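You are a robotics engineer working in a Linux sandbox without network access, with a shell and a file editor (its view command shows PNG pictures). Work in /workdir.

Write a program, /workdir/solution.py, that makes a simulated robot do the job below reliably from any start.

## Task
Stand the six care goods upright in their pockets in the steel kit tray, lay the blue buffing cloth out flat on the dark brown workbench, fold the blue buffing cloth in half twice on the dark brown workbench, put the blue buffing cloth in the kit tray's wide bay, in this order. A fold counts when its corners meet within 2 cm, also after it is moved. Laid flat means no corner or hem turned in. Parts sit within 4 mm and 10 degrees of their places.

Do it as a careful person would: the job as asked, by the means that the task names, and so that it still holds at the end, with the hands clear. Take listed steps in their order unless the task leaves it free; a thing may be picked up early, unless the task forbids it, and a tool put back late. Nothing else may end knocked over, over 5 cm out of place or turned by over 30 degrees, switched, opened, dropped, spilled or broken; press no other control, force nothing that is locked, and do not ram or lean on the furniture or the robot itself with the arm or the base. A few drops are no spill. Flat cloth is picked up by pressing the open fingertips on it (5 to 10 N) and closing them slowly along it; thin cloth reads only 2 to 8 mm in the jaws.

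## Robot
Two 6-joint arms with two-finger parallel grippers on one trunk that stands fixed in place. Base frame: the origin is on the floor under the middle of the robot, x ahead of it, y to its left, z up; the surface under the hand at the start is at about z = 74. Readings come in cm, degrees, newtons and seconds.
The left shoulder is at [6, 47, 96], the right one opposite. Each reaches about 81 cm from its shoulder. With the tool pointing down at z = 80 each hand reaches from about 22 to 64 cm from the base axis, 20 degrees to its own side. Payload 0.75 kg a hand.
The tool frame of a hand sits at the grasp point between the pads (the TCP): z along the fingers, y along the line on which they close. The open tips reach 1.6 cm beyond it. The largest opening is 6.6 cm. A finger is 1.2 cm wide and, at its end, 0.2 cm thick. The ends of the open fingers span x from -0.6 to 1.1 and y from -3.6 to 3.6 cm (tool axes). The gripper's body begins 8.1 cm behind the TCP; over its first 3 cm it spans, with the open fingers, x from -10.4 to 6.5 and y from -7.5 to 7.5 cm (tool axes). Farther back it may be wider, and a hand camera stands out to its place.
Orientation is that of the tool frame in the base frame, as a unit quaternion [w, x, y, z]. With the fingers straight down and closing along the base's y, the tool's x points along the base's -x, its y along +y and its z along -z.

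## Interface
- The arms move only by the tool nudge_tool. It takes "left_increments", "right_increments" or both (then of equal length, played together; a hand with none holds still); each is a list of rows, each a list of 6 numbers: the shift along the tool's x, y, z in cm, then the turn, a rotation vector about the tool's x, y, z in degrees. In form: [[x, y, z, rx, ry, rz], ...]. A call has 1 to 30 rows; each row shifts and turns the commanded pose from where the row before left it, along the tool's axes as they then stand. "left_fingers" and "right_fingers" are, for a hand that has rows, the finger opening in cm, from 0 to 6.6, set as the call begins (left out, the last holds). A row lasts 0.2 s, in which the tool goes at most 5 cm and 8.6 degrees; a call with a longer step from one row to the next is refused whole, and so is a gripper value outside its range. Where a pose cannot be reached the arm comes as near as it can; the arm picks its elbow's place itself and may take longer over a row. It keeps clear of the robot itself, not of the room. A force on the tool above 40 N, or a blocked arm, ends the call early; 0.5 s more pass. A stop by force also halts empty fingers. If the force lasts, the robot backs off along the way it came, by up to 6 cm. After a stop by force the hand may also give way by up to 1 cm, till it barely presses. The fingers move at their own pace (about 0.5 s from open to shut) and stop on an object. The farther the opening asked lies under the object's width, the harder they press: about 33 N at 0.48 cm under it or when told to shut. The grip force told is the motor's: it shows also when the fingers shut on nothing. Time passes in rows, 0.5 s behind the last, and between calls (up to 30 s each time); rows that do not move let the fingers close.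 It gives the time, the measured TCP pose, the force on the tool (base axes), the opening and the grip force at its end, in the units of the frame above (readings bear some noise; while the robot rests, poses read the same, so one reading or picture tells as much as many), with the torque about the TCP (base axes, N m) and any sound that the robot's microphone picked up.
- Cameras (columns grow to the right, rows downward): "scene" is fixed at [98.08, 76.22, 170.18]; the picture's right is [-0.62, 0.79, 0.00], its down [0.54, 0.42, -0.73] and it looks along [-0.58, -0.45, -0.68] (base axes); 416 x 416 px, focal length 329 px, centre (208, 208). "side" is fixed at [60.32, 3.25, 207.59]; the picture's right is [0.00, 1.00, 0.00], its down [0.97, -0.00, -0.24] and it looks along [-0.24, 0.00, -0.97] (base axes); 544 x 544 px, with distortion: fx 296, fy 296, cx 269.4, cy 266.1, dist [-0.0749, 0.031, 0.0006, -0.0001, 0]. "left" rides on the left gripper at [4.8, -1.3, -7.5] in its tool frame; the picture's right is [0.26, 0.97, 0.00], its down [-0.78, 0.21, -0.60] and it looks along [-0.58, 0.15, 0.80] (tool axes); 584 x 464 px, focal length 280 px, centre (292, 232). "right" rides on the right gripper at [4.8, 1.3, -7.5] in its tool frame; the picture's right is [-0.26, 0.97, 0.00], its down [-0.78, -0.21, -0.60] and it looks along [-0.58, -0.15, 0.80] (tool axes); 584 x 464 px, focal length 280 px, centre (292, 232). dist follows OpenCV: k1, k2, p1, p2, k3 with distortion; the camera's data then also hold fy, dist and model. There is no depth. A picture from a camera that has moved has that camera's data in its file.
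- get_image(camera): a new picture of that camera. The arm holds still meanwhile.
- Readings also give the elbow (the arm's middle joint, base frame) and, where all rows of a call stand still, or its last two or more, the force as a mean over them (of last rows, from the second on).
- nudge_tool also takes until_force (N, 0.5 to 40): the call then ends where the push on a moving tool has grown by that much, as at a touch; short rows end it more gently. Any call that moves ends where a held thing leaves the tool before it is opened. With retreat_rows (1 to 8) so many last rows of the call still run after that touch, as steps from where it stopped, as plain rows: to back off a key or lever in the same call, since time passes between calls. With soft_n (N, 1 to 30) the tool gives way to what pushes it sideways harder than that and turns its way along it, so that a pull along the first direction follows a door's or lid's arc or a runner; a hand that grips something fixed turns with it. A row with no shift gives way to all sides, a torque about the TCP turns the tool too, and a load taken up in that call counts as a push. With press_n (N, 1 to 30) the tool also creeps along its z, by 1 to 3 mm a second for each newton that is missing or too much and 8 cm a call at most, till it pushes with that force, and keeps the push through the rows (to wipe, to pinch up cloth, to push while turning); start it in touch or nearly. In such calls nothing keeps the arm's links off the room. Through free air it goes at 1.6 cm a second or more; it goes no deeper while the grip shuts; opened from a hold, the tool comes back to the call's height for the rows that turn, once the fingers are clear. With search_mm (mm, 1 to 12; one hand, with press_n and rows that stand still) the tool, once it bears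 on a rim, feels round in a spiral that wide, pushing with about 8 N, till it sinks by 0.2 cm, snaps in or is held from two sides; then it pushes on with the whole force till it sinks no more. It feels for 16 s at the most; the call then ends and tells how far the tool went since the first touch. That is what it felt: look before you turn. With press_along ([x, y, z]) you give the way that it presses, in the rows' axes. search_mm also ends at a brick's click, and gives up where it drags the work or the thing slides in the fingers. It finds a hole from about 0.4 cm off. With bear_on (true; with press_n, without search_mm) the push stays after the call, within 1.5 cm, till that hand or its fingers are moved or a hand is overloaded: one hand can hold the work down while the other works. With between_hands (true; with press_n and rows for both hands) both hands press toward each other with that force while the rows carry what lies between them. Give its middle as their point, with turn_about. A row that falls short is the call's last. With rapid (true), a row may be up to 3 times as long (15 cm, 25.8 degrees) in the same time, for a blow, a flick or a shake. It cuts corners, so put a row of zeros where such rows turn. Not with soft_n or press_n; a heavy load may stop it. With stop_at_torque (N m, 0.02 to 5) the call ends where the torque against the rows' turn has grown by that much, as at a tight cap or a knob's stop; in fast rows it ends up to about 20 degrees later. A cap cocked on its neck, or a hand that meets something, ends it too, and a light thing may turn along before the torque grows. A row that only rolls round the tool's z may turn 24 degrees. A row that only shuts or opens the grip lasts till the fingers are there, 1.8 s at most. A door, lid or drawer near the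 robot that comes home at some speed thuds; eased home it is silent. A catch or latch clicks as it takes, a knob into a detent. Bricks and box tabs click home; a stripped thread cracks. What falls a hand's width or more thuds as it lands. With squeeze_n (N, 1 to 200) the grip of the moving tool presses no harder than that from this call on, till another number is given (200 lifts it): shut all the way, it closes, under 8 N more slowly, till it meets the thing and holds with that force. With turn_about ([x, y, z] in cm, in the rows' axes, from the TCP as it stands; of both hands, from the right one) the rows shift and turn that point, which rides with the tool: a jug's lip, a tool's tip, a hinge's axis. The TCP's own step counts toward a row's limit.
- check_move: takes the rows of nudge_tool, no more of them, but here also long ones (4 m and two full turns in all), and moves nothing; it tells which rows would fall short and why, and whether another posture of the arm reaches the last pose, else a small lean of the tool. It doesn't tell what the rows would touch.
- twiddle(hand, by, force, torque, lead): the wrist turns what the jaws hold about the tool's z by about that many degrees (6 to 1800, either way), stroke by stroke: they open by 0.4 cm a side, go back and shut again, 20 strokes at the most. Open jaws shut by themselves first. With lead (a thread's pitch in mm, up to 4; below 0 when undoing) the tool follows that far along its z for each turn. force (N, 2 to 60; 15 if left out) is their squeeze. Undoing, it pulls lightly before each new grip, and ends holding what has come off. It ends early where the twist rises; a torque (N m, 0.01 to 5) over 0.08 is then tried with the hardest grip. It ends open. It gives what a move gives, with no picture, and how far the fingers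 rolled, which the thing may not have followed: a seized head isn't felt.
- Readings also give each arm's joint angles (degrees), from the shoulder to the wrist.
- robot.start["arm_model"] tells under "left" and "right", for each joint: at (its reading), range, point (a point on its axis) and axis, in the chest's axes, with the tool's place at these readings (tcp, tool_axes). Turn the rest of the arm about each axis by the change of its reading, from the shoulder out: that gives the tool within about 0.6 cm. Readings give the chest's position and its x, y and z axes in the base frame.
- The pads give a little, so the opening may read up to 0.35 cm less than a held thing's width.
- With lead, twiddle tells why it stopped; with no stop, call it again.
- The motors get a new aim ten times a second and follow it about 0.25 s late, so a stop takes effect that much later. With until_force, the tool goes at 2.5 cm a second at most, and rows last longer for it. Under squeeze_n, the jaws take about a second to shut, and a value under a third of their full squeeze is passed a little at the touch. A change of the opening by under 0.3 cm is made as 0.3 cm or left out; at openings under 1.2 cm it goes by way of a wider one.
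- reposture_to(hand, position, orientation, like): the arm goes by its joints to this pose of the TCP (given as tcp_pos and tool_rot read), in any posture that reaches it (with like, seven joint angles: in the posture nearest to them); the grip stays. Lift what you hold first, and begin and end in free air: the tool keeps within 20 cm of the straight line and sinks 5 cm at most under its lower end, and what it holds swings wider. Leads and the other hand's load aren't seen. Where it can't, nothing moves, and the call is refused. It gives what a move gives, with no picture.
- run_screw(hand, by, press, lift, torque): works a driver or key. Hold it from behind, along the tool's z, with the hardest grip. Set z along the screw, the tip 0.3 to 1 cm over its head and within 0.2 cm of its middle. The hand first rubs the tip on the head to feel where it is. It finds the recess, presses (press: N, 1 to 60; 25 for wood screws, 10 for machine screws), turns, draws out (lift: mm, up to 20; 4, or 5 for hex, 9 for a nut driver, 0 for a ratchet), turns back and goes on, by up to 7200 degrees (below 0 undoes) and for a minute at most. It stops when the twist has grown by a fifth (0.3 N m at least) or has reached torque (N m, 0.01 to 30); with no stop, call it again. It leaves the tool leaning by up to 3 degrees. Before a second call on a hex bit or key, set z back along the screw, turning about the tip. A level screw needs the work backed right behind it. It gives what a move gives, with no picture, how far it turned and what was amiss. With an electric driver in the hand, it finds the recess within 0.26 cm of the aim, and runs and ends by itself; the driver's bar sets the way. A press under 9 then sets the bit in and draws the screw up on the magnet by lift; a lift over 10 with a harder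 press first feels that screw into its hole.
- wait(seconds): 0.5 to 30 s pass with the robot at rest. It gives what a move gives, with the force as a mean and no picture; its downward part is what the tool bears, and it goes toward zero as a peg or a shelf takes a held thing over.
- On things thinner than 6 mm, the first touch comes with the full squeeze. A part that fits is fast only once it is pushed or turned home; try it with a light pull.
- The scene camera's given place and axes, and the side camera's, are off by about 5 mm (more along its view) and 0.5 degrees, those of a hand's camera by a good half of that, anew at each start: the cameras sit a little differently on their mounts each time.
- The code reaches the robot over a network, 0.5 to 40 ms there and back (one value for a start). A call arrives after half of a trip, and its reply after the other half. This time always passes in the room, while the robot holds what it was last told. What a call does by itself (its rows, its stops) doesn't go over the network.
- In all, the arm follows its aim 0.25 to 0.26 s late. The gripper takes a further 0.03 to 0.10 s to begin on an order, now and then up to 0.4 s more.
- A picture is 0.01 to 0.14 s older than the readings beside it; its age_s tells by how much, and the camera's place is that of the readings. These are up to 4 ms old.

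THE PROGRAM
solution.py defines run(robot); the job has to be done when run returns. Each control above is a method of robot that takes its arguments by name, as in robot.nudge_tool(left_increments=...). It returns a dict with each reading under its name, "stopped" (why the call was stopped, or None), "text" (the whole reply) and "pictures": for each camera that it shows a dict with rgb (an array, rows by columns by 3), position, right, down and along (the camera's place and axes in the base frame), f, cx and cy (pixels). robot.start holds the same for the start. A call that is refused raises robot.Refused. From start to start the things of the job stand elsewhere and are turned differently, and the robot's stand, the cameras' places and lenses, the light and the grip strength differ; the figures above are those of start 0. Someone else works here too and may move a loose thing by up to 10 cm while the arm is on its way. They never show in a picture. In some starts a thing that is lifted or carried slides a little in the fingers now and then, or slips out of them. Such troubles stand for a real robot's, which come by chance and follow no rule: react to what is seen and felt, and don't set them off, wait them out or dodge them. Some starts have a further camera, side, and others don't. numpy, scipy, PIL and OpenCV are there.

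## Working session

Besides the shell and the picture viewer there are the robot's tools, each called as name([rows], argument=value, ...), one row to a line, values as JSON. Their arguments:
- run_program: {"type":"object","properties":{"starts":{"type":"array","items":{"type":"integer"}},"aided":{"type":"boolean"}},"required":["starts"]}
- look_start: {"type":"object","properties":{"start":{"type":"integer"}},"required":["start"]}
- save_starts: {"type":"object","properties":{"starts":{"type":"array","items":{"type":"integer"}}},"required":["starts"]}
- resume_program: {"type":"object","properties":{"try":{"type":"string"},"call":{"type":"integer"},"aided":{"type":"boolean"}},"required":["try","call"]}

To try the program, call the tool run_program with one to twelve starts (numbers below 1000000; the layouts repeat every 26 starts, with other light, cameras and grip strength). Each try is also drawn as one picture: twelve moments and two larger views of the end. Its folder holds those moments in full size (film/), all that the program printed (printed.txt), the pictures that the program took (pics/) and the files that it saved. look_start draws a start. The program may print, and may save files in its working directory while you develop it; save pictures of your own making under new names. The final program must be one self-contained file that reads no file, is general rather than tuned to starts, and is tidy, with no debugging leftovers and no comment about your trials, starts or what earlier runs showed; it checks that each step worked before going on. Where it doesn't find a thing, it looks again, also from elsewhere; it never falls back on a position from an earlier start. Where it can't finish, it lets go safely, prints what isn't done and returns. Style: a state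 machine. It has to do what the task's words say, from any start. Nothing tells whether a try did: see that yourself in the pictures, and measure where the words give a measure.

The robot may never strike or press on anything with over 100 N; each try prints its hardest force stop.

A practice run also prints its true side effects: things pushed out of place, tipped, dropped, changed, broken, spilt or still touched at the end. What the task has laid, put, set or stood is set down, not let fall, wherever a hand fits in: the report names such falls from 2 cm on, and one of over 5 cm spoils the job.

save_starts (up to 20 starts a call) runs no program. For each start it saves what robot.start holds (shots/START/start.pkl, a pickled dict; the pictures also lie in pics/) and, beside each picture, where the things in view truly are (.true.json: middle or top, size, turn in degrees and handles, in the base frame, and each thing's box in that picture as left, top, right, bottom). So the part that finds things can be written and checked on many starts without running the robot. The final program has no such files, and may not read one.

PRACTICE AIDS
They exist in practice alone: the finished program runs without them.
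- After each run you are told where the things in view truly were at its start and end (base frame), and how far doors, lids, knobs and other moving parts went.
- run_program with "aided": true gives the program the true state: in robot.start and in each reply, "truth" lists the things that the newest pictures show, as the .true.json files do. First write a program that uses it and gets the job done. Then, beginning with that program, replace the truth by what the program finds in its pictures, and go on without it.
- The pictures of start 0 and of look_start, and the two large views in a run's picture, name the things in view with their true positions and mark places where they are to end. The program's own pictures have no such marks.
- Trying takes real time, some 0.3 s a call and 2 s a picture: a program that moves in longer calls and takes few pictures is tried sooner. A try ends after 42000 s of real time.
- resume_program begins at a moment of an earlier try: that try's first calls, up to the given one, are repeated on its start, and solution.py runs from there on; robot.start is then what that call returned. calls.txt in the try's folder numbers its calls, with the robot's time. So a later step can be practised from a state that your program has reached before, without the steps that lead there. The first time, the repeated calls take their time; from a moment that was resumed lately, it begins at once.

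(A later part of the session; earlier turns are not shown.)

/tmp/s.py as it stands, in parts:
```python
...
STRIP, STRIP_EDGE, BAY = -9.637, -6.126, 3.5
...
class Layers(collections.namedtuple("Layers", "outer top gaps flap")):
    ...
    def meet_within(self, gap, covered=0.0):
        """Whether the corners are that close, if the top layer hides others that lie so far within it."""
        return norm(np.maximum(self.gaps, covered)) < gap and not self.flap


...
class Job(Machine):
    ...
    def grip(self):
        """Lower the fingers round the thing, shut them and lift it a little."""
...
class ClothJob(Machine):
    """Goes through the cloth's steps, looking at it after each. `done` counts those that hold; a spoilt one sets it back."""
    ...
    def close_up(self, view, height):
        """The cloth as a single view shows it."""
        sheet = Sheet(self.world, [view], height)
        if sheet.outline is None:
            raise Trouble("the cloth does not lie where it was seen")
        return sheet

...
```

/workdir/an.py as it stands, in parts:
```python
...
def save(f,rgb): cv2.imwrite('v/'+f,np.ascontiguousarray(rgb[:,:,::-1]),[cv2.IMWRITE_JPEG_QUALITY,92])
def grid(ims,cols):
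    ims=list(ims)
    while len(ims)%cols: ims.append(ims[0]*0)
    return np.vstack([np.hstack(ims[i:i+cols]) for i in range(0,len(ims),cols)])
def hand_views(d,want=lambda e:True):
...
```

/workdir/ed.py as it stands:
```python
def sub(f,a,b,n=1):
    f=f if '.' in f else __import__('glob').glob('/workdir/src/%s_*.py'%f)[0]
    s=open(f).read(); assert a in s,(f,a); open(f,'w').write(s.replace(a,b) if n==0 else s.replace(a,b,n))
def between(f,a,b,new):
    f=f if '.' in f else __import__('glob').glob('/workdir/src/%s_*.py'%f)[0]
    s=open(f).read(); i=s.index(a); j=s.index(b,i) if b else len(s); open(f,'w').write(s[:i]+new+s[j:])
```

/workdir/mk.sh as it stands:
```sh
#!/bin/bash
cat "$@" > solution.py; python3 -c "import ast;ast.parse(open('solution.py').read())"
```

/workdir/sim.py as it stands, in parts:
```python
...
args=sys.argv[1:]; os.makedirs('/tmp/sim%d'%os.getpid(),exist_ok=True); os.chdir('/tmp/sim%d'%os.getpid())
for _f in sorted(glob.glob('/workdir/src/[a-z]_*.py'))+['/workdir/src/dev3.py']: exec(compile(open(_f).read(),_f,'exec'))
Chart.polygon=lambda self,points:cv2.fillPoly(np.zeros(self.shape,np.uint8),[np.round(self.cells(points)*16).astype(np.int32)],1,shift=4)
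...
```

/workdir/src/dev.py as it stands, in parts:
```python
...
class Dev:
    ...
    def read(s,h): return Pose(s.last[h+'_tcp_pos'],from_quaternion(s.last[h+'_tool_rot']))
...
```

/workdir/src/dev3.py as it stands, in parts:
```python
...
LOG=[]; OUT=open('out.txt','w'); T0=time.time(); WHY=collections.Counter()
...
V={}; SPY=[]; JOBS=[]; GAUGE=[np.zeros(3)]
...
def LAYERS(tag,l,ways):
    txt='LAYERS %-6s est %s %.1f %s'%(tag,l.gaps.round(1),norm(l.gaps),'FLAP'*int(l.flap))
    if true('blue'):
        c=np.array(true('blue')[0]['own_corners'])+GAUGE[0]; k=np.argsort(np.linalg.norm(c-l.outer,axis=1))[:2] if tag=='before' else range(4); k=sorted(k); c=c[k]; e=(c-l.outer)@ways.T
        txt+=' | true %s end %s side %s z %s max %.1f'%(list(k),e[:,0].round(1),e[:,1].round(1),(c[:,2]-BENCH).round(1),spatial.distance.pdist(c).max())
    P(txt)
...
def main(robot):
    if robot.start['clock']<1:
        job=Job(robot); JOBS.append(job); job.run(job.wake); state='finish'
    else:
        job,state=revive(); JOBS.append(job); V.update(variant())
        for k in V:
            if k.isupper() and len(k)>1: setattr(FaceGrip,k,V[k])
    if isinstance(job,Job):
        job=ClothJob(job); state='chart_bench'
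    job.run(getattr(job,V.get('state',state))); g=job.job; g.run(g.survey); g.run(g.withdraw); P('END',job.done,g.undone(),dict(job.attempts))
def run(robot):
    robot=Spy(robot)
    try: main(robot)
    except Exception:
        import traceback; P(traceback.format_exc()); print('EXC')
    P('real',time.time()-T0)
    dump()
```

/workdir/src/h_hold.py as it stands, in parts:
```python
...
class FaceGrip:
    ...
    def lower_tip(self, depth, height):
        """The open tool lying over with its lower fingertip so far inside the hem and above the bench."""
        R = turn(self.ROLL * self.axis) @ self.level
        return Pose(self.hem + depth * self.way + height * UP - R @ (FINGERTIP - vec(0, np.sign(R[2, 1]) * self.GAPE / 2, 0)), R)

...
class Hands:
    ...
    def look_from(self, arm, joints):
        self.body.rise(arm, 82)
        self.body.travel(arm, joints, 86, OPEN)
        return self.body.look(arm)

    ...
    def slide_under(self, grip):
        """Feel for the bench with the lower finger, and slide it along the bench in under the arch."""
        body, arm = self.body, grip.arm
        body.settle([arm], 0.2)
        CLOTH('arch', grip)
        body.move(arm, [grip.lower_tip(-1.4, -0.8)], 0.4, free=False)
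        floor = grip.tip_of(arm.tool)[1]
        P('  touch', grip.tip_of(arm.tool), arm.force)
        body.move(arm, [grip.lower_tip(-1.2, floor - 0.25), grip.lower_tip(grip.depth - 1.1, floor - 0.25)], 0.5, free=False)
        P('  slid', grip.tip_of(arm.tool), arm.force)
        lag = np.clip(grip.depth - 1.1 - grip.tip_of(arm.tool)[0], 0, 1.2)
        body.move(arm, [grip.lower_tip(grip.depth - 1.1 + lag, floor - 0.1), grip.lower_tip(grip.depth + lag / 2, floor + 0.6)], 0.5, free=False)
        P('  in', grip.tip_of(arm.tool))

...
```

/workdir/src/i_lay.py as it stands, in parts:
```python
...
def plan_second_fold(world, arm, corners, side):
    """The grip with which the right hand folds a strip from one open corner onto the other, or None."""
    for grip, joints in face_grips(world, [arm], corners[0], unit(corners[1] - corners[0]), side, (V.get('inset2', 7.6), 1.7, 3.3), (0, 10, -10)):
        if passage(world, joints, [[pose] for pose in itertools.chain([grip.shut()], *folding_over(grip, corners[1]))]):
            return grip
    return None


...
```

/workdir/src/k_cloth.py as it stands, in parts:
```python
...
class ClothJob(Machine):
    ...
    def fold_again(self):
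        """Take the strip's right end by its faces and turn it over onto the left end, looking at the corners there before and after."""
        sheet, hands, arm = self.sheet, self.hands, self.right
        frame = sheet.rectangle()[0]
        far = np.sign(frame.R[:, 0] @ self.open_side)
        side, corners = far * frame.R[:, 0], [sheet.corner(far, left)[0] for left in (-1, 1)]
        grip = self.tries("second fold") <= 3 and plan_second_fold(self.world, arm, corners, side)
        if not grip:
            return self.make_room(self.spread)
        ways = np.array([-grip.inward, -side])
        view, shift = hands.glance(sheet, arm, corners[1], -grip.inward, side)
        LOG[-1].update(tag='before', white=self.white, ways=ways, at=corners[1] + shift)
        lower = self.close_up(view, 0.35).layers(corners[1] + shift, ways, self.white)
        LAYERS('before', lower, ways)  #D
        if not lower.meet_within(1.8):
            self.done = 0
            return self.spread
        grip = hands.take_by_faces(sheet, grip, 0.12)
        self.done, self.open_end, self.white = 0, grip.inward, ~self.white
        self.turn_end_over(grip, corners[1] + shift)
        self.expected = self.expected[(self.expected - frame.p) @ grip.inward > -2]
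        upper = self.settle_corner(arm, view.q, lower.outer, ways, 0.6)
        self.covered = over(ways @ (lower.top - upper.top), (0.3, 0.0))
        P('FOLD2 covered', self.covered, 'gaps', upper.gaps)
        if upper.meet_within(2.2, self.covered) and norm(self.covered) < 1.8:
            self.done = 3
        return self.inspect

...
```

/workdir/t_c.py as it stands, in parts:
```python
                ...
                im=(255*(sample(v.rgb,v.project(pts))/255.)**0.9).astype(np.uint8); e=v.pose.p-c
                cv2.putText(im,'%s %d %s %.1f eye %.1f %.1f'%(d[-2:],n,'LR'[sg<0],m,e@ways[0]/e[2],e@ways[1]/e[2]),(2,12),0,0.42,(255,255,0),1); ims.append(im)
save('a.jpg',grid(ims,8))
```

```bash
cd /workdir; grep -v "offset\|KEPT\|span\|pressed\| line \|aside\|views" runs/191_*/out.txt | cut -c1-200
```

```text
[185 341s] REVIVED /workdir/runs/190_start113/ck_185.pkz 0.00 fold_once
[185 341s] VARIANT x=0
[185 341s]   way -1 roll 35
[185 341s] FOLD1 [(array([36.68,  8.2 ]), -89, 0.0), (array([ 37.88, -26.71]), 91, 0.0)] lay [ 35.5 -23.5] 6 -1 cost 1.6
[191 349s]   centre [0.01 0.  ]
[193 351s]   pinched left 0.27 [-0.11 -0.04]
[199 361s]   centre [-0.02 -0.  ]
[201 364s]   pinched right 0.24 [0.13 0.12]
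[209 380s]   why {'joints left': 1}
[216 395s] TRUE decide open 0.51 top 75.4 [[40.7, -3.6, 0.1], [40.9, -3.8, 0.3], [44.6, -43.1, 0.1], [44.0, -43.2, 0.1]] gaps [ 0.3  0.6 39.5 39.5 39.7 39.7] level 39.7
[216 395s]   shape [15.11 40.18] [0.4  0.52 0.57]
[216 395s]   crease 98642100000000000000000000000000
[216 395s]   crease 98642100000000000000000000000000
[216 395s] VERDICT fold_again
[218 398s]   top 0.59 0.01 [-0.09  0.18]
[218 398s] LAYERS before est [-0.1  0.2] 0.2  | true [0, 1] end [-0.1  0.1] side [0.6 0.4] z [0.1 0.3] max 0.3
[231 416s]   arch
[232 417s]   touch [-1.67  0.14] [-9.3 -6.8 25.2]
[233 419s]   slid [-0.3   0.28] [ 0.7 -8.1  4.6]
[234 420s]   in [2.4  0.53]
[235 422s]   shut 0.27
[237 428s]   held hem 2.2 beneath 3.3 2369999999866660000000000000000000000000000
[237 428s]   rest 1.1432957316685082
[237 428s] TRUE short in [40.  39.9 39.4 34.5] side [6.8 6.9 7.  3.9] z [0.1 0.3 2.4 5.6] top 79.6 max 8.3
[242 436s]   top 0.44 0.02 [2.17 0.72]
[242 436s] LAYERS laid   est [2.2 0.7] 2.3  | true [0, 1, 2, 3] end [-0.2 -0.2 -0.   1.5] side [1.  0.9 0.4 1.1] z [0.1 0.5 0.6 0.7] max 1.8
[244 440s]   pat right [-0.   0.1 -0.2] 0.8
[245 442s]   pat right [0.2 0.3 0.2] 1.1
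[248 445s]   top 0.44 0.02 [2.07 0.82]
[248 445s] LAYERS patted est [2.1 0.8] 2.2  | true [0, 1, 2, 3] end [-0.2 -0.2 -0.   1.5] side [1.  0.9 0.4 1.1] z [0.1 0.5 0.6 0.7] max 1.8
[248 445s] FOLD2 covered [0. 0.] gaps [2.07 0.82]
[252 452s] TRUE decide open 0.27 top 76.0 [[40.5, -2.3, 0.1], [40.6, -2.3, 0.5], [41.1, -2.4, 0.6], [40.6, -4.0, 0.7]] gaps [0.4 0.5 0.8 1.7 1.7 1.8] level 1.7
[252 452s]   shape [15.39 20.53] [12.38  0.66  0.38]
[252 452s] VERDICT pull
[255 460s]   tray share 0.95 1 304 [0. 0. 0.] [ 0.   -0.01  0.07 -0.33 -0.33 -0.1 ]
[263 471s]   seated 0 0.00 0.00 [0. 0. 0. 0. 0. 0.]
[263 471s]   caught [0.] [  0.     0.     0.11  -0.07 -12.    -0.  ]
[263 471s]   seated 1 0.00 0.00 [0. 0. 0. 0. 0. 0.]
[263 471s]   caught [0.] [  0.     0.     0.22  -0.07 -12.    -0.  ]
[263 471s]   seated 2 0.00 0.00 [0. 0. 0. 0. 0. 0.]
[263 471s]   caught [0.] [  0.     0.     0.48  -0.07 -12.    -0.  ]
[263 471s]   seated 3 0.00 0.00 [0. 0. 0. 0. 0. 0.]
[263 471s]   caught [0.] [  0.     0.     0.19  -0.07 -12.    -0.  ]
[263 471s]   seated 4 0.00 0.00 [0. 0. 0. 0. 0. 0.]
[263 471s]   caught [0.] [  0.     0.     0.19  -0.07 -12.    -0.  ]
[263 471s]   seated 5 0.31 0.00 [0. 0. 0. 0. 0. 0.]
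[263 471s]   caught [0.58] [  0.13   0.11   1.24  16.47 -17.11   0.12]
[263 471s] brush None 0.89 [54.64 17.78 76.5 ] 123 True
[263 471s] block None 0.95 [59.05 43.56 76.31] 137 True
[263 471s] jar None 0.89 [66.58 19.12 76.  ] -10 True
[263 471s] bar None 0.97 [59.86 37.76 77.1 ] 83 True
[263 471s] bar None 0.95 [76.18 47.82 77.1 ] 35 True
[263 471s] bottle None 0.81 [58.31 52.07 78.4 ] -7 True
[264 479s] END 0 ['stand the brush in its pocket', 'stand the block in its pocket', 'stand the jar in its pocket', 'stand the bar in its pocket', 'stand the bar in its pocket', 'stand the bottle in it
[264 479s] real 211.4097957611084
```

```bash
cd /workdir && cat sv.py; python3 - <<'EOF'
exec(open('sh.py').read())
L,vs=hand_views('191_start113',lambda e:217<=e['n']<=252)
ims=[]
for v in vs:
    im=cv2.resize((255*(v.rgb/255.)**0.8).astype(np.uint8),None,fx=0.85,fy=0.85); cv2.putText(im,'%d %s'%(v.n,v.e.get('tag','')),(2,12),0,0.42,(255,255,0)); ims.append(im)
save('a.jpg',grid(ims,3))
EOF
```

```text
import sys,pickle,glob,cv2,numpy as np,os
tag=sys.argv[1]; ims=[]
for r in sys.argv[2:]:
  for d in sorted(glob.glob('runs/%s*'%r)):
    L=pickle.load(open(d+'/log.pkl','rb'))['log']; pics=sorted(glob.glob(d+'/pics/*.png'),key=lambda f:int(os.path.basename(f).split('_')[0]))
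    own={s:[p for p in pics if p.endswith('_%s.png'%s)] for s in('left','right')}
    for s in own:
        es=[e for e in L if e['side']==s]
        for e,p in zip(es[::-1],own[s][::-1]):
            if e.get('tag','').startswith(tag) and s in os.environ.get('S','left right'):
                im=cv2.imread(p)[:400,40:544]; im=(255*(im/255.)**0.75).astype(np.uint8); k=float(os.environ.get('K',0.75)); im=cv2.resize(im,None,fx=k,fy=k,interpolation=cv2.INTER_AREA)
                cv2.putText(im,'%s@%d %s'%(d.split('/')[1].replace('start',''),e['n'],s[0]),(2,14),0,0.5,(0,255,255),1); ims.append((d,e['n'],im))
ims=[i[2] for i in sorted(ims,key=lambda i:i[:2])]; n=int(os.environ.get('N',4)); rows=[]
while ims: part=ims[:n]; ims=ims[n:]; rows.append(np.hstack(part+[part[0]*0]*(n-len(part))))
cv2.imwrite('v/a.jpg',np.vstack(rows),[cv2.IMWRITE_JPEG_QUALITY,88])
```

View /workdir/v/a.jpg

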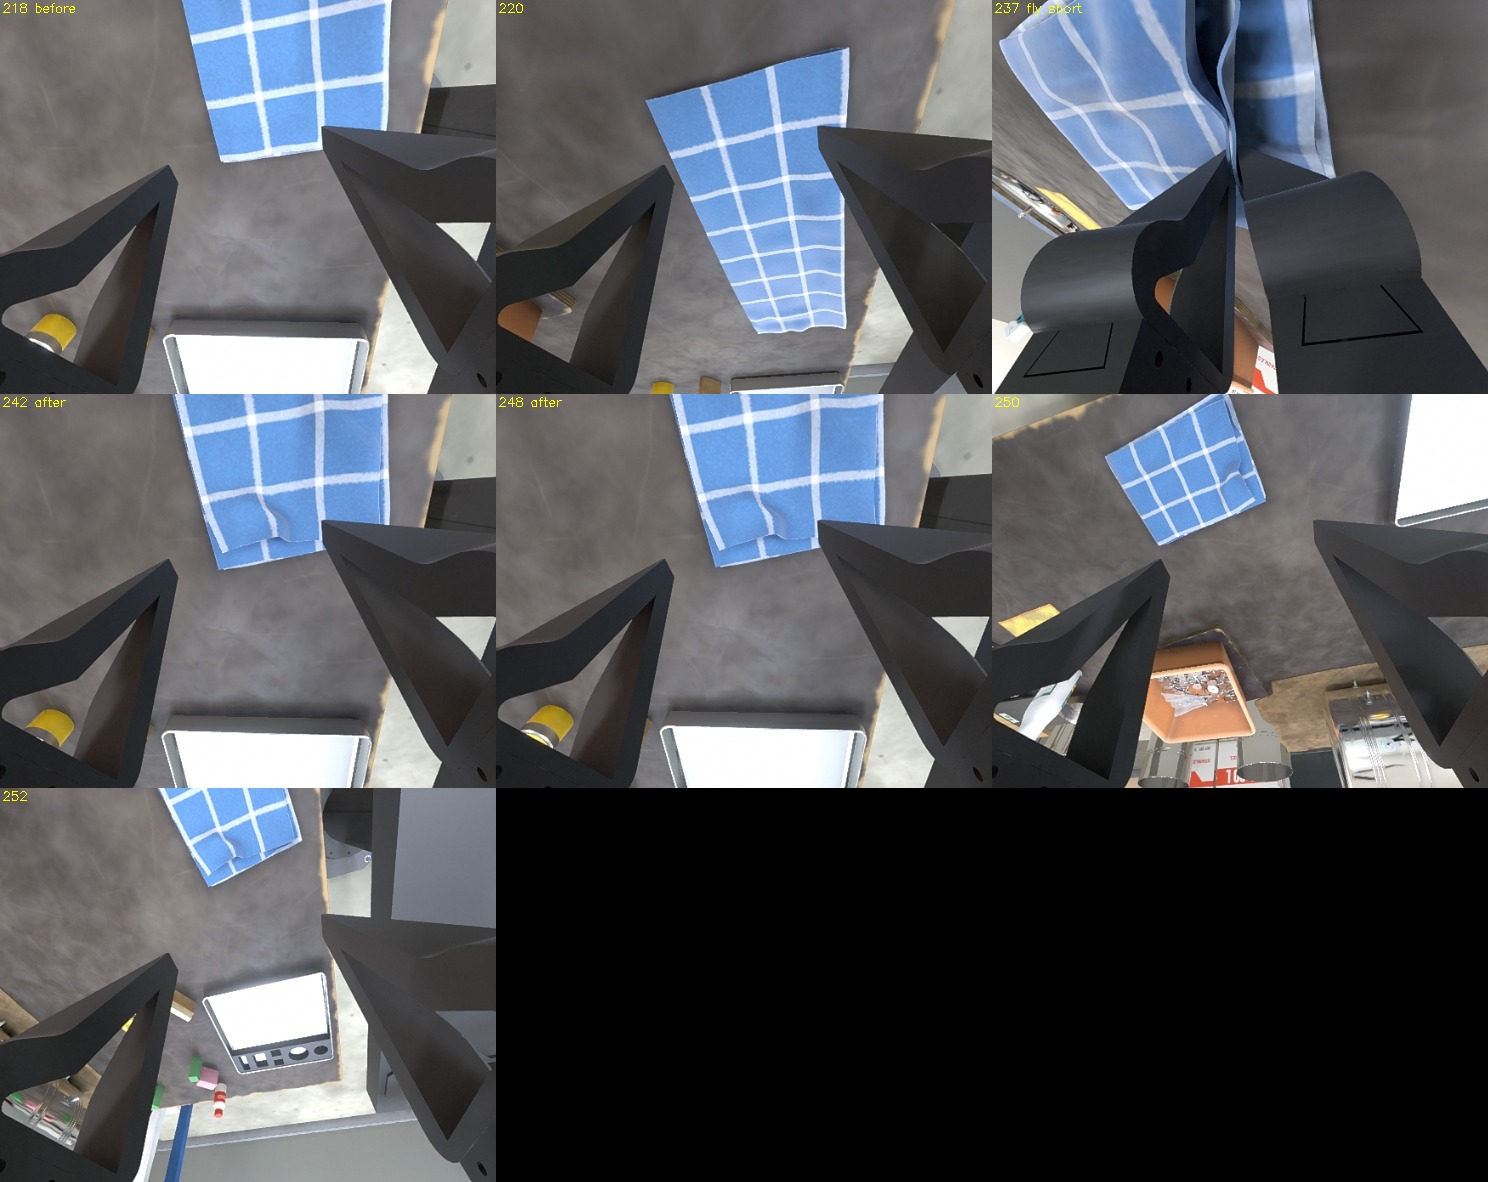

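```bash
cd /workdir && python3 f2s.py 179 180 181 182 183 2>&1 | cut -c1-200 | tail -30
```

```text
179_44    776 R -0.2 -0.2 > -0.7 -0.5  L  0.4  1.3 >  0.4  1.2  hem -0.6 -0.3 Lmove  0.6  err  0.4 -0.7 zmax 1.4 max 2.0 est 2.1 -0.1 
179_49    302 R  0.4  0.4 >  0.1  0.6  L  0.2 -0.2 >  0.0 -0.3  hem -0.3 -0.3 Lmove  0.5  err -0.3 -0.2 zmax 1.5 max 1.4 est 1.3 0.7 
182_102   569 R -0.8  0.0 >  1.8  0.5  L  0.9 -0.5 >  0.6 -1.0  hem  0.2 -0.1 Lmove  0.2  err  0.6 -0.3 zmax 0.8 max 2.0 est 1.9 0.9 
182_89    891 R  0.2  0.8 >  1.8  3.2  L  0.4  1.1 > -0.1  1.1  hem  0.2 -0.1 Lmove  1.8  err -0.8 -1.3 zmax 0.9 max 3.9 est 1.8 -0.5 
182_92   1277 R -0.3  1.0 >  1.1  1.0  L  1.2  0.4 >  1.1  0.4  hem -0.3 -0.2 Lmove  0.8  err -0.3  0.2 zmax 2.1 max 2.3 est 1.8 0.6 
182_96    637 R -1.7  1.9 >  1.6  2.2  L  0.7 -0.9 >  0.5 -0.7  hem  0.5  0.4 Lmove  0.4  err  0.5 -0.7 zmax 1.9 max 3.4 est 2.0 1.6 
183_109   448 R -3.1  3.1 >  2.7  2.5  L  0.4  0.8 >  0.2  0.5  hem  1.1  0.3 Lmove  0.4  err -0.2 -1.8 zmax 2.4 max 4.3 est 2.7 2.5 
183_113   238 R  0.6  1.2 >  0.1  2.0  L -0.6  2.6 > -0.7  2.0  hem  0.0 -0.2 Lmove -0.1  err  1.4  0.1 zmax 0.6 max 2.6 est 1.9 1.0 
183_116   343 R -0.2  0.6 >  0.4  1.2  L  0.4  0.6 >  0.4  0.3  hem -0.5 -1.1 Lmove  0.9  err  2.1 -1.1 zmax 0.5 max 2.6 est 2.8 2.0 
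```

```bash
cd /workdir && python3 - <<'EOF'
from ed import *
sub('k','upper.meet_within(2.2, self.covered)','upper.meet_within(2.7, self.covered)')
sub('src/dev3.py',"g=job.job; g.run(g.survey); g.run(g.withdraw);","g=job.job; OPT.get('once') or (g.run(g.survey), g.run(g.withdraw));")
EOF
./mk.sh src/[a-k]_*.py src/dev3.py; cat > lg.sh <<'EOF'
for r in "$@"; do echo "== $r"; grep -h "LAYERS\|TRUE decide\|centre\|rest\|shut\|TROUBLE\|covered\|NEAT\|BAY\|real\|opening\|no pat\|STOPPED\|VARIANT\|FINAL\|short" runs/${r}_*/out.txt | sed 's/ [0-9]*s\]/]/; s/\[\[.*\]\]//' | cut -c1-170; done
EOF
chmod +x lg.sh
```

```text
(no output)
```

resume_program(try="183_start113", call=185, aided=true)

```text
start 113: the program ran to its end; ended at 510 s after 98 calls; force stops 0; side effects: none; picture: runs/192_start113/film.png
truly, at the start (base frame, cm): steel kit tray middle [37.7, 30.6, 75.4], turned -90.0 degrees; polish bottle middle [58.1, 51.8, 78.4], turned -51.0 degrees; wax jar middle [66.2, 19.2, 76.0], turned 170.0 degrees; buffing bar middle [59.6, 37.8, 77.1], turned -96.0 degrees; buffing bar middle [75.8, 47.4, 77.1], turned 123.0 degrees; scouring block middle [58.9, 43.6, 76.3], turned 135.0 degrees; hand brush middle [54.4, 17.9, 76.5], turned -58.0 degrees; blue buffing cloth middle [44.3, -0.5, 76.3], its own corners [[46.8, -5.8, 74.1], [55.5, -4.8, 74.1], [48.4, -5.8, 78.7], [31.8, 4.2, 74.1]], 21% lying open; dark brown workbench top [60.0, -20.5, 74.0], turned -90.0 degrees; kit tray's wide bay top [37.6, 27.1, 74.4], turned -90.0 degrees
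truly, at the end (base frame, cm): steel kit tray middle [37.7, 30.6, 75.4], turned -90.0 degrees; polish bottle middle [58.1, 51.8, 78.4], turned -51.0 degrees; wax jar middle [66.2, 19.2, 76.0], turned 170.0 degrees; buffing bar middle [59.6, 37.8, 77.1], turned -96.0 degrees; buffing bar middle [75.8, 47.4, 77.1], turned 123.0 degrees; scouring block middle [58.9, 43.6, 76.3], turned 135.0 degrees; hand brush middle [54.4, 17.9, 76.5], turned -58.0 degrees; blue buffing cloth middle [37.9, 25.9, 75.0], its own corners [[47.6, 20.5, 74.5], [48.1, 20.6, 74.6], [48.1, 19.2, 75.9], [46.3, 20.6, 75.7]], 26% lying open; dark brown workbench top [60.0, -20.5, 74.0], turned -90.0 degrees; kit tray's wide bay top [37.6, 27.1, 74.4], turned -90.0 degrees
```

```bash
cd /workdir && ./lg.sh 192; grep " pat " runs/192_*/out.txt
```

```text
== 192
[185] VARIANT x=0
[191]   centre [0.01 0.  ]
[198]   centre [0.41 0.01]
[201]   centre [-0.05 -0.  ]
[218] TRUE decide open 0.51 top 75.4  gaps [ 0.5  0.5 39.5 39.7 39.7 39.9] level 39.9
[220] LAYERS before est [0.  0.2] 0.2  | true [0, 1] end [-0.1  0.1] side [0.8 0.6] z [0.2 0.5] max 0.5
[234]   shut 0.23
[236]   rest 2.3055256760851837
[236] TRUE short in [39.4 39.2 38.8 37.5] side [6.5 6.8 6.8 5.3] z [0.2 0.4 3.2 2.1] top 77.7 max 3.1
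[241] LAYERS laid   est [1.9 1.7] 2.6  | true [0, 1, 2, 3] end [ 0.   0.2 -0.1  1.6] side [1.  0.7 0.4 2. ] z [0.2 0.5 0.8 0.7] max 2.4
[247] LAYERS patted est [1.9 1.8] 2.6  | true [0, 1, 2, 3] end [-0.1  0.1 -0.2  1.5] side [1.  0.7 0.4 2. ] z [0.2 0.5 0.8 0.7] max 2.4
[247] FOLD2 covered [0.18 0.  ] gaps [1.93 1.8 ]
[251] TRUE decide open 0.26 top 76.5  gaps [0.5 0.6 0.9 1.9 2.  2.4] level 2.4
[267]   shut 0.46
[270]   opening 0.43
[277] TRUE FINAL x [6.6 6.5 7.9 6.5] y [ 9.9 10.4 10.4  8.6] z [0.1 0.2 1.5 1.3] top 77.7 max 2.3
[277] BAY beyond [-0.29 -0.87]
[279] LAYERS laid   est [4.9 3.3] 5.9  | true [0, 1, 2, 3] end [2.6 2.1 2.1 3.9] side [2.7 2.8 1.4 2.8] z [0.5 0.6 1.9 1.7] max 2.3
[279] NEAT False
[283] TRUE decide open 0.26 top 77.7  gaps [0.5 1.8 1.9 2.  2.1 2.3] level 2.3
[283] real 300.31569147109985
[243 438s]   pat right [0.1 0.1 0.1] 0.8
[244 440s]   pat right [0.1 0.2 0.1] 0.2
```

```bash
cd /workdir && cat > hv.py <<'EOF'
exec(open('sh.py').read())
ims=[]
for a in sys.argv[1:]:
  r,ns=a.split(':'); d=glob.glob('runs/%s*'%r)[0][5:]
  ns=range(int(ns.split('-')[0]),int(ns.split('-')[1])+1) if '-' in ns else list(map(int,ns.split(',')))
  for v in hand_views(d,lambda e:e['n'] in ns)[1]:
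    k=float(os.environ.get('K',0.85)); im=cv2.resize((255*(v.rgb/255.)**0.8).astype(np.uint8),None,fx=k,fy=k,interpolation=cv2.INTER_AREA); cv2.putText(im,'%s %d %s'%(r,v.n,v.e.get('tag','')),(2,12),0,0.42,(255,255,0)); ims.append(im)
save('a.jpg',grid(ims,int(os.environ.get('N',3))))
EOF
python3 hv.py 192_:236,247,251,277,279,283
```

```text
(no output)
```

View /workdir/v/a.jpg

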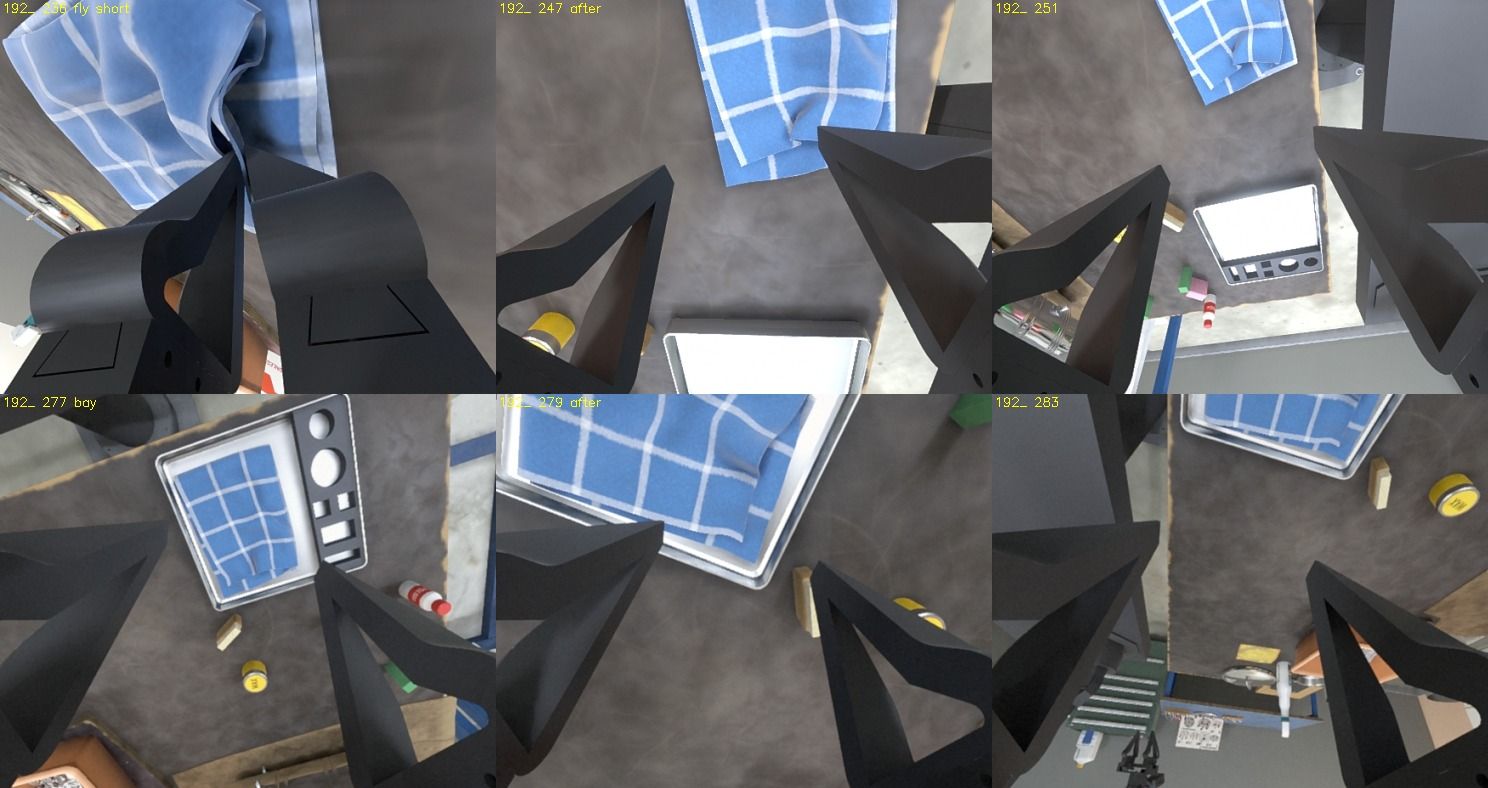

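```bash
cd /workdir && for d in runs/179_* runs/18[234]_* runs/19[12]_*; do awk -v d=${d#runs/} '/FOLD2 \[/{f=1; s=d" "$1} /STOW/{f=0} f&&/ touch | slid |  in \[/{sub(/^\[[0-9]+ [0-9]+s\] +/,""); s=s" | "$0} f&&/TRUE arch|TRUE shut/{match($0,/in \[[^]]*\]/); s=s" "$4" "substr($0,RSTART+3,RLENGTH-3)} f&&/shut/{print s, $4,$5; f=0}' $d/out.txt; done | sed 's/  */ /g' | cut -c1-260
```

```text
179_start44 [750 arch [-0.7 -0.5 38.8 38.4] | touch [-1.7 0.27] [-3.8 -4.6 18.6] | slid [0.33 0.38] [ 1.3 -2.2 -0.3] | in [1.69 1.22] shut [-0.6 -0. 38.8 38.4] shut 0.21
179_start49 [279 arch [39.2 39. -0.1 -0.5] | touch [-1.6 0.33] [-8.9 -6.3 27.4] | slid [0.26 0.49] [ 1. -3.3 2.9] | in [1.91 0.89] shut [39.2 39. -0.2 -0.5] shut 0.25
182_start102 [546 arch [39.3 38.4 -0.2 0.6] | touch [-1.59 0.19] [-9.3 -3. 25. ] | slid [-0.5 0.38] [ 1.1 -2.8 1.6] | in [2.17 0.61] shut [39.3 38.4 -0.4 0.2] shut 0.23
182_start89 [866 arch [ 0.3 0.1 39.1 38.7] | touch [-1.73 0.11] [-6.5 -5.5 23.7] | slid [-0.36 0.28] [ 0.5 -6.9 6.2] | in [2.31 0.58] shut [-0.2 0. 38.9 38.5] shut 0.24
182_start92 [1252 arch [39. 37.8 -0.5 -0.2] | touch [-1.69 0.09] [-5.7 -2. 21.2] | slid [-0.92 0.25] [ 1.9 -5.7 2.7] | in [2.15 0.44] shut [38.9 37.8 -0.2 -0.1] shut 0.24
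182_start96 [611 arch [39.4 38.7 -0.3 1.4] | touch [-1.62 0.24] [-5.6 -6.4 24. ] | slid [-0.41 0.38] [ 0.9 -3.9 2.1] | in [2.27 0.75] shut [39.2 38.5 -0.5 1.3] shut 0.26
183_start109 [423 arch [39. 38.6 -0.5 2.6] | touch [-1.77 0.19] [-9.3 -2.9 20.4] | slid [-1.08 0.39] [ 1.3 -5.2 4.1] | in [2.23 0.6 ] shut [38.5 38.2 -1.3 1.9] shut 0.26
183_start113 [212 arch [39.2 39.8 0.3 -0.3] | touch [-1.61 0.16] [-8.3 -5.3 25.2] | slid [-0.37 0.3 ] [ 1.6 -5. 3.4] | in [2.24 0.55] shut [38.9 39.5 -0. -0.5] shut 0.27
183_start116 [318 arch [-0.6 -0.4 38.9 38.5] | touch [-1.52 0.27] [-7.9 -0.7 22.4] | slid [-1.16 0.43] [ -3.4 -10.1 9.4] | in [2.21 0.63] shut [-1.1 -1.1 38.5 38.1] shut 0.24
184_start113 [212 arch [39.2 39.8 0.4 -0.2] | touch [-1.62 0.13] [-11.3 -6.1 25.6] | slid [-0.28 0.29] [ 0.7 -1.7 -0.1] | in [2.29 0.55] shut [39.2 39.8 0.6 0. ] shut 0.23
```

```bash
cd /workdir && for d in runs/179_* runs/18[234]_* runs/19[12]_*; do awk -v d=${d#runs/} '/STOW/{f=1; s=d" "$1} /FOLD2/{f=0} f&&/ slid |  in \[/{sub(/^\[[0-9]+ [0-9]+s\] +/,""); sub(/\] \[.*/,"]"); s=s" | "$0} f&&/shut/{print s, $3,$4,$5; f=0}' $d/out.txt; done | sed 's/  */ /g' | cut -c1-160 | awk 'c[$1]++<2'
python3 - <<'EOF'
from ed import *
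sub('h','grip.lower_tip(grip.depth + lag / 2, floor + 0.6)',"grip.lower_tip(grip.depth + lag * V.get('lag', 0), floor + 0.6)")
sub('i',"(V.get('inset2', 7.6), 1.7, 3.3)","(V.get('inset2', 7.6), V.get('depth2', 1.7), V.get('gather2', 3.3))")
EOF
cat > exp/f2lab.py <<'EOF'

def settle_corner(self, arm, joints, corner, ways, height):
    layers = self.close_up(self.hands.look_from(arm, joints), height).layers(corner, ways, self.white)
    LOG[-1].update(tag='after', white=self.white, ways=ways, at=corner); LAYERS('laid', layers, ways)
    raise SystemExit
ClothJob.settle_corner=settle_corner
_main=main
def main(robot):
    try: _main(robot)
    except SystemExit: pass
EOF
echo "goods=0,gate=0,again=0,real=1,once=1,deep=1" > opts.txt; printf 'depth2=1.5\ndepth2=1.2\ndepth2=1.5,gather2=3.9' > variants.txt; ./mk.sh src/[a-k]_*.py src/dev3.py exp/f2lab.py; ls runs/192_start113/ck*
```

```text
179_start44 [783 | slid [0.63 0.24] | in [2.41 0.85] TRUE shut 0.39
179_start49 [309 | slid [0.46 0.19] | in [2.19 0.65] TRUE shut 0.38
182_start102 [574 | slid [0.76 0.32] | in [1.98 0.89] TRUE shut 0.39
182_start92 [1282 | slid [1.11 0.32] | in [2.39 0.89] TRUE shut 0.40
183_start113 [250 | slid [0.72 0.37] | in [2.29 1.01] TRUE shut 0.29
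183_start113 [296 | slid [0.66 0.33] | in [2.15 0.84] TRUE shut 0.29
183_start116 [355 | slid [0.55 0.35] | in [2.11 0.9 ] TRUE shut 0.28
183_start116 [396 | slid [0.56 0.35] | in [2.09 0.78] TRUE shut 0.32
192_start113 [254 | slid [0.77 0.37] | in [2.28 0.95] shut 0.46 
runs/192_start113/ck_185.pkz
runs/192_start113/ck_218.pkz
runs/192_start113/ck_251.pkz
```

resume_program(try="192_start113", call=218, aided=true)

```text
start 113: the program ran to its end; ended at 435 s after 26 calls; force stops 0; side effects: none; picture: runs/193_start113/film.png
truly, at the start (base frame, cm): steel kit tray middle [37.7, 30.6, 75.4], turned -90.0 degrees; polish bottle middle [58.1, 51.8, 78.4], turned -51.0 degrees; wax jar middle [66.2, 19.2, 76.0], turned 170.0 degrees; buffing bar middle [59.6, 37.8, 77.1], turned -96.0 degrees; buffing bar middle [75.8, 47.4, 77.1], turned 123.0 degrees; scouring block middle [58.9, 43.6, 76.3], turned 135.0 degrees; hand brush middle [54.4, 17.9, 76.5], turned -58.0 degrees; blue buffing cloth middle [44.3, -0.5, 76.3], its own corners [[46.8, -5.8, 74.1], [55.5, -4.8, 74.1], [48.4, -5.8, 78.7], [31.8, 4.2, 74.1]], 21% lying open; dark brown workbench top [60.0, -20.5, 74.0], turned -90.0 degrees; kit tray's wide bay top [37.6, 27.1, 74.4], turned -90.0 degrees
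truly, at the end (base frame, cm): steel kit tray middle [37.7, 30.6, 75.4], turned -90.0 degrees; polish bottle middle [58.1, 51.8, 78.4], turned -51.0 degrees; wax jar middle [66.2, 19.2, 76.0], turned 170.0 degrees; buffing bar middle [59.6, 37.8, 77.1], turned -96.0 degrees; buffing bar middle [75.8, 47.4, 77.1], turned 123.0 degrees; scouring block middle [58.9, 43.6, 76.3], turned 135.0 degrees; hand brush middle [54.4, 17.9, 76.5], turned -58.0 degrees; blue buffing cloth middle [34.9, -12.9, 74.4], its own corners [[41.1, -2.6, 74.2], [41.3, -2.7, 74.5], [41.4, -3.4, 74.8], [40.9, -4.7, 74.8]], 26% lying open; dark brown workbench top [60.0, -20.5, 74.0], turned -90.0 degrees; kit tray's wide bay top [37.6, 27.1, 74.4], turned -90.0 degrees; washer middle [70.8, -24.7, 76.0], turned -90.0 degrees; washer middle [73.0, -26.3, 76.8], turned -90.0 degrees; wide washer middle [75.7, -23.0, 76.0], turned 131.0 degrees; wide washer middle [72.2, -29.5, 76.6], turned -88.0 degrees; washer middle [71.2, -32.3, 76.0], turned -90.0 degrees; washer middle [76.0, -26.2, 76.0], turned 164.0 degrees
```

```bash
cd /workdir && sed -i 's/\\|short"/\\|short\\|  in \\|REVIVED\\|TRUE arch"/' lg.sh; ./lg.sh 193
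```

```text
== 193
[218] REVIVED /workdir/runs/192_start113/ck_218.pkz 0.03 fold_again
[218] VARIANT depth2=1.5
[220] LAYERS before est [0.  0.2] 0.2  | true [0, 1] end [-0.6 -0.3] side [0.9 0.6] z [0.2 0.5] max 0.5
[232] TRUE arch in [39.6 39.4 -0.1  0. ] side [6.6 6.9 6.4 5.9] z [0.2 0.4 0.2 0.1] top 75.7 max 39.7
[235]   in [1.66 0.59]
[237] TRUE shut 0.23 in [39.6 39.4  0.1  0.3] side [6.6 6.9 6.4 5.1] z [0.2 0.4 0.1 0.1] top 76.1 max 39.5
[239]   rest 1.3807563856625766
[239] TRUE short in [39.8 39.6 38.4 37.4] side [6.6 6.9 6.8 6. ] z [0.2 0.5 2.1 1.5] top 76.5 max 2.8
[244] LAYERS laid   est [2.1 0.7] 2.2  | true [0, 1, 2, 3] end [-0.   0.1  0.8  2.1] side [0.5 0.3 0.3 0.9] z [0.2 0.5 0.8 0.8] max 2.2
[244] real 194.65354752540588
```

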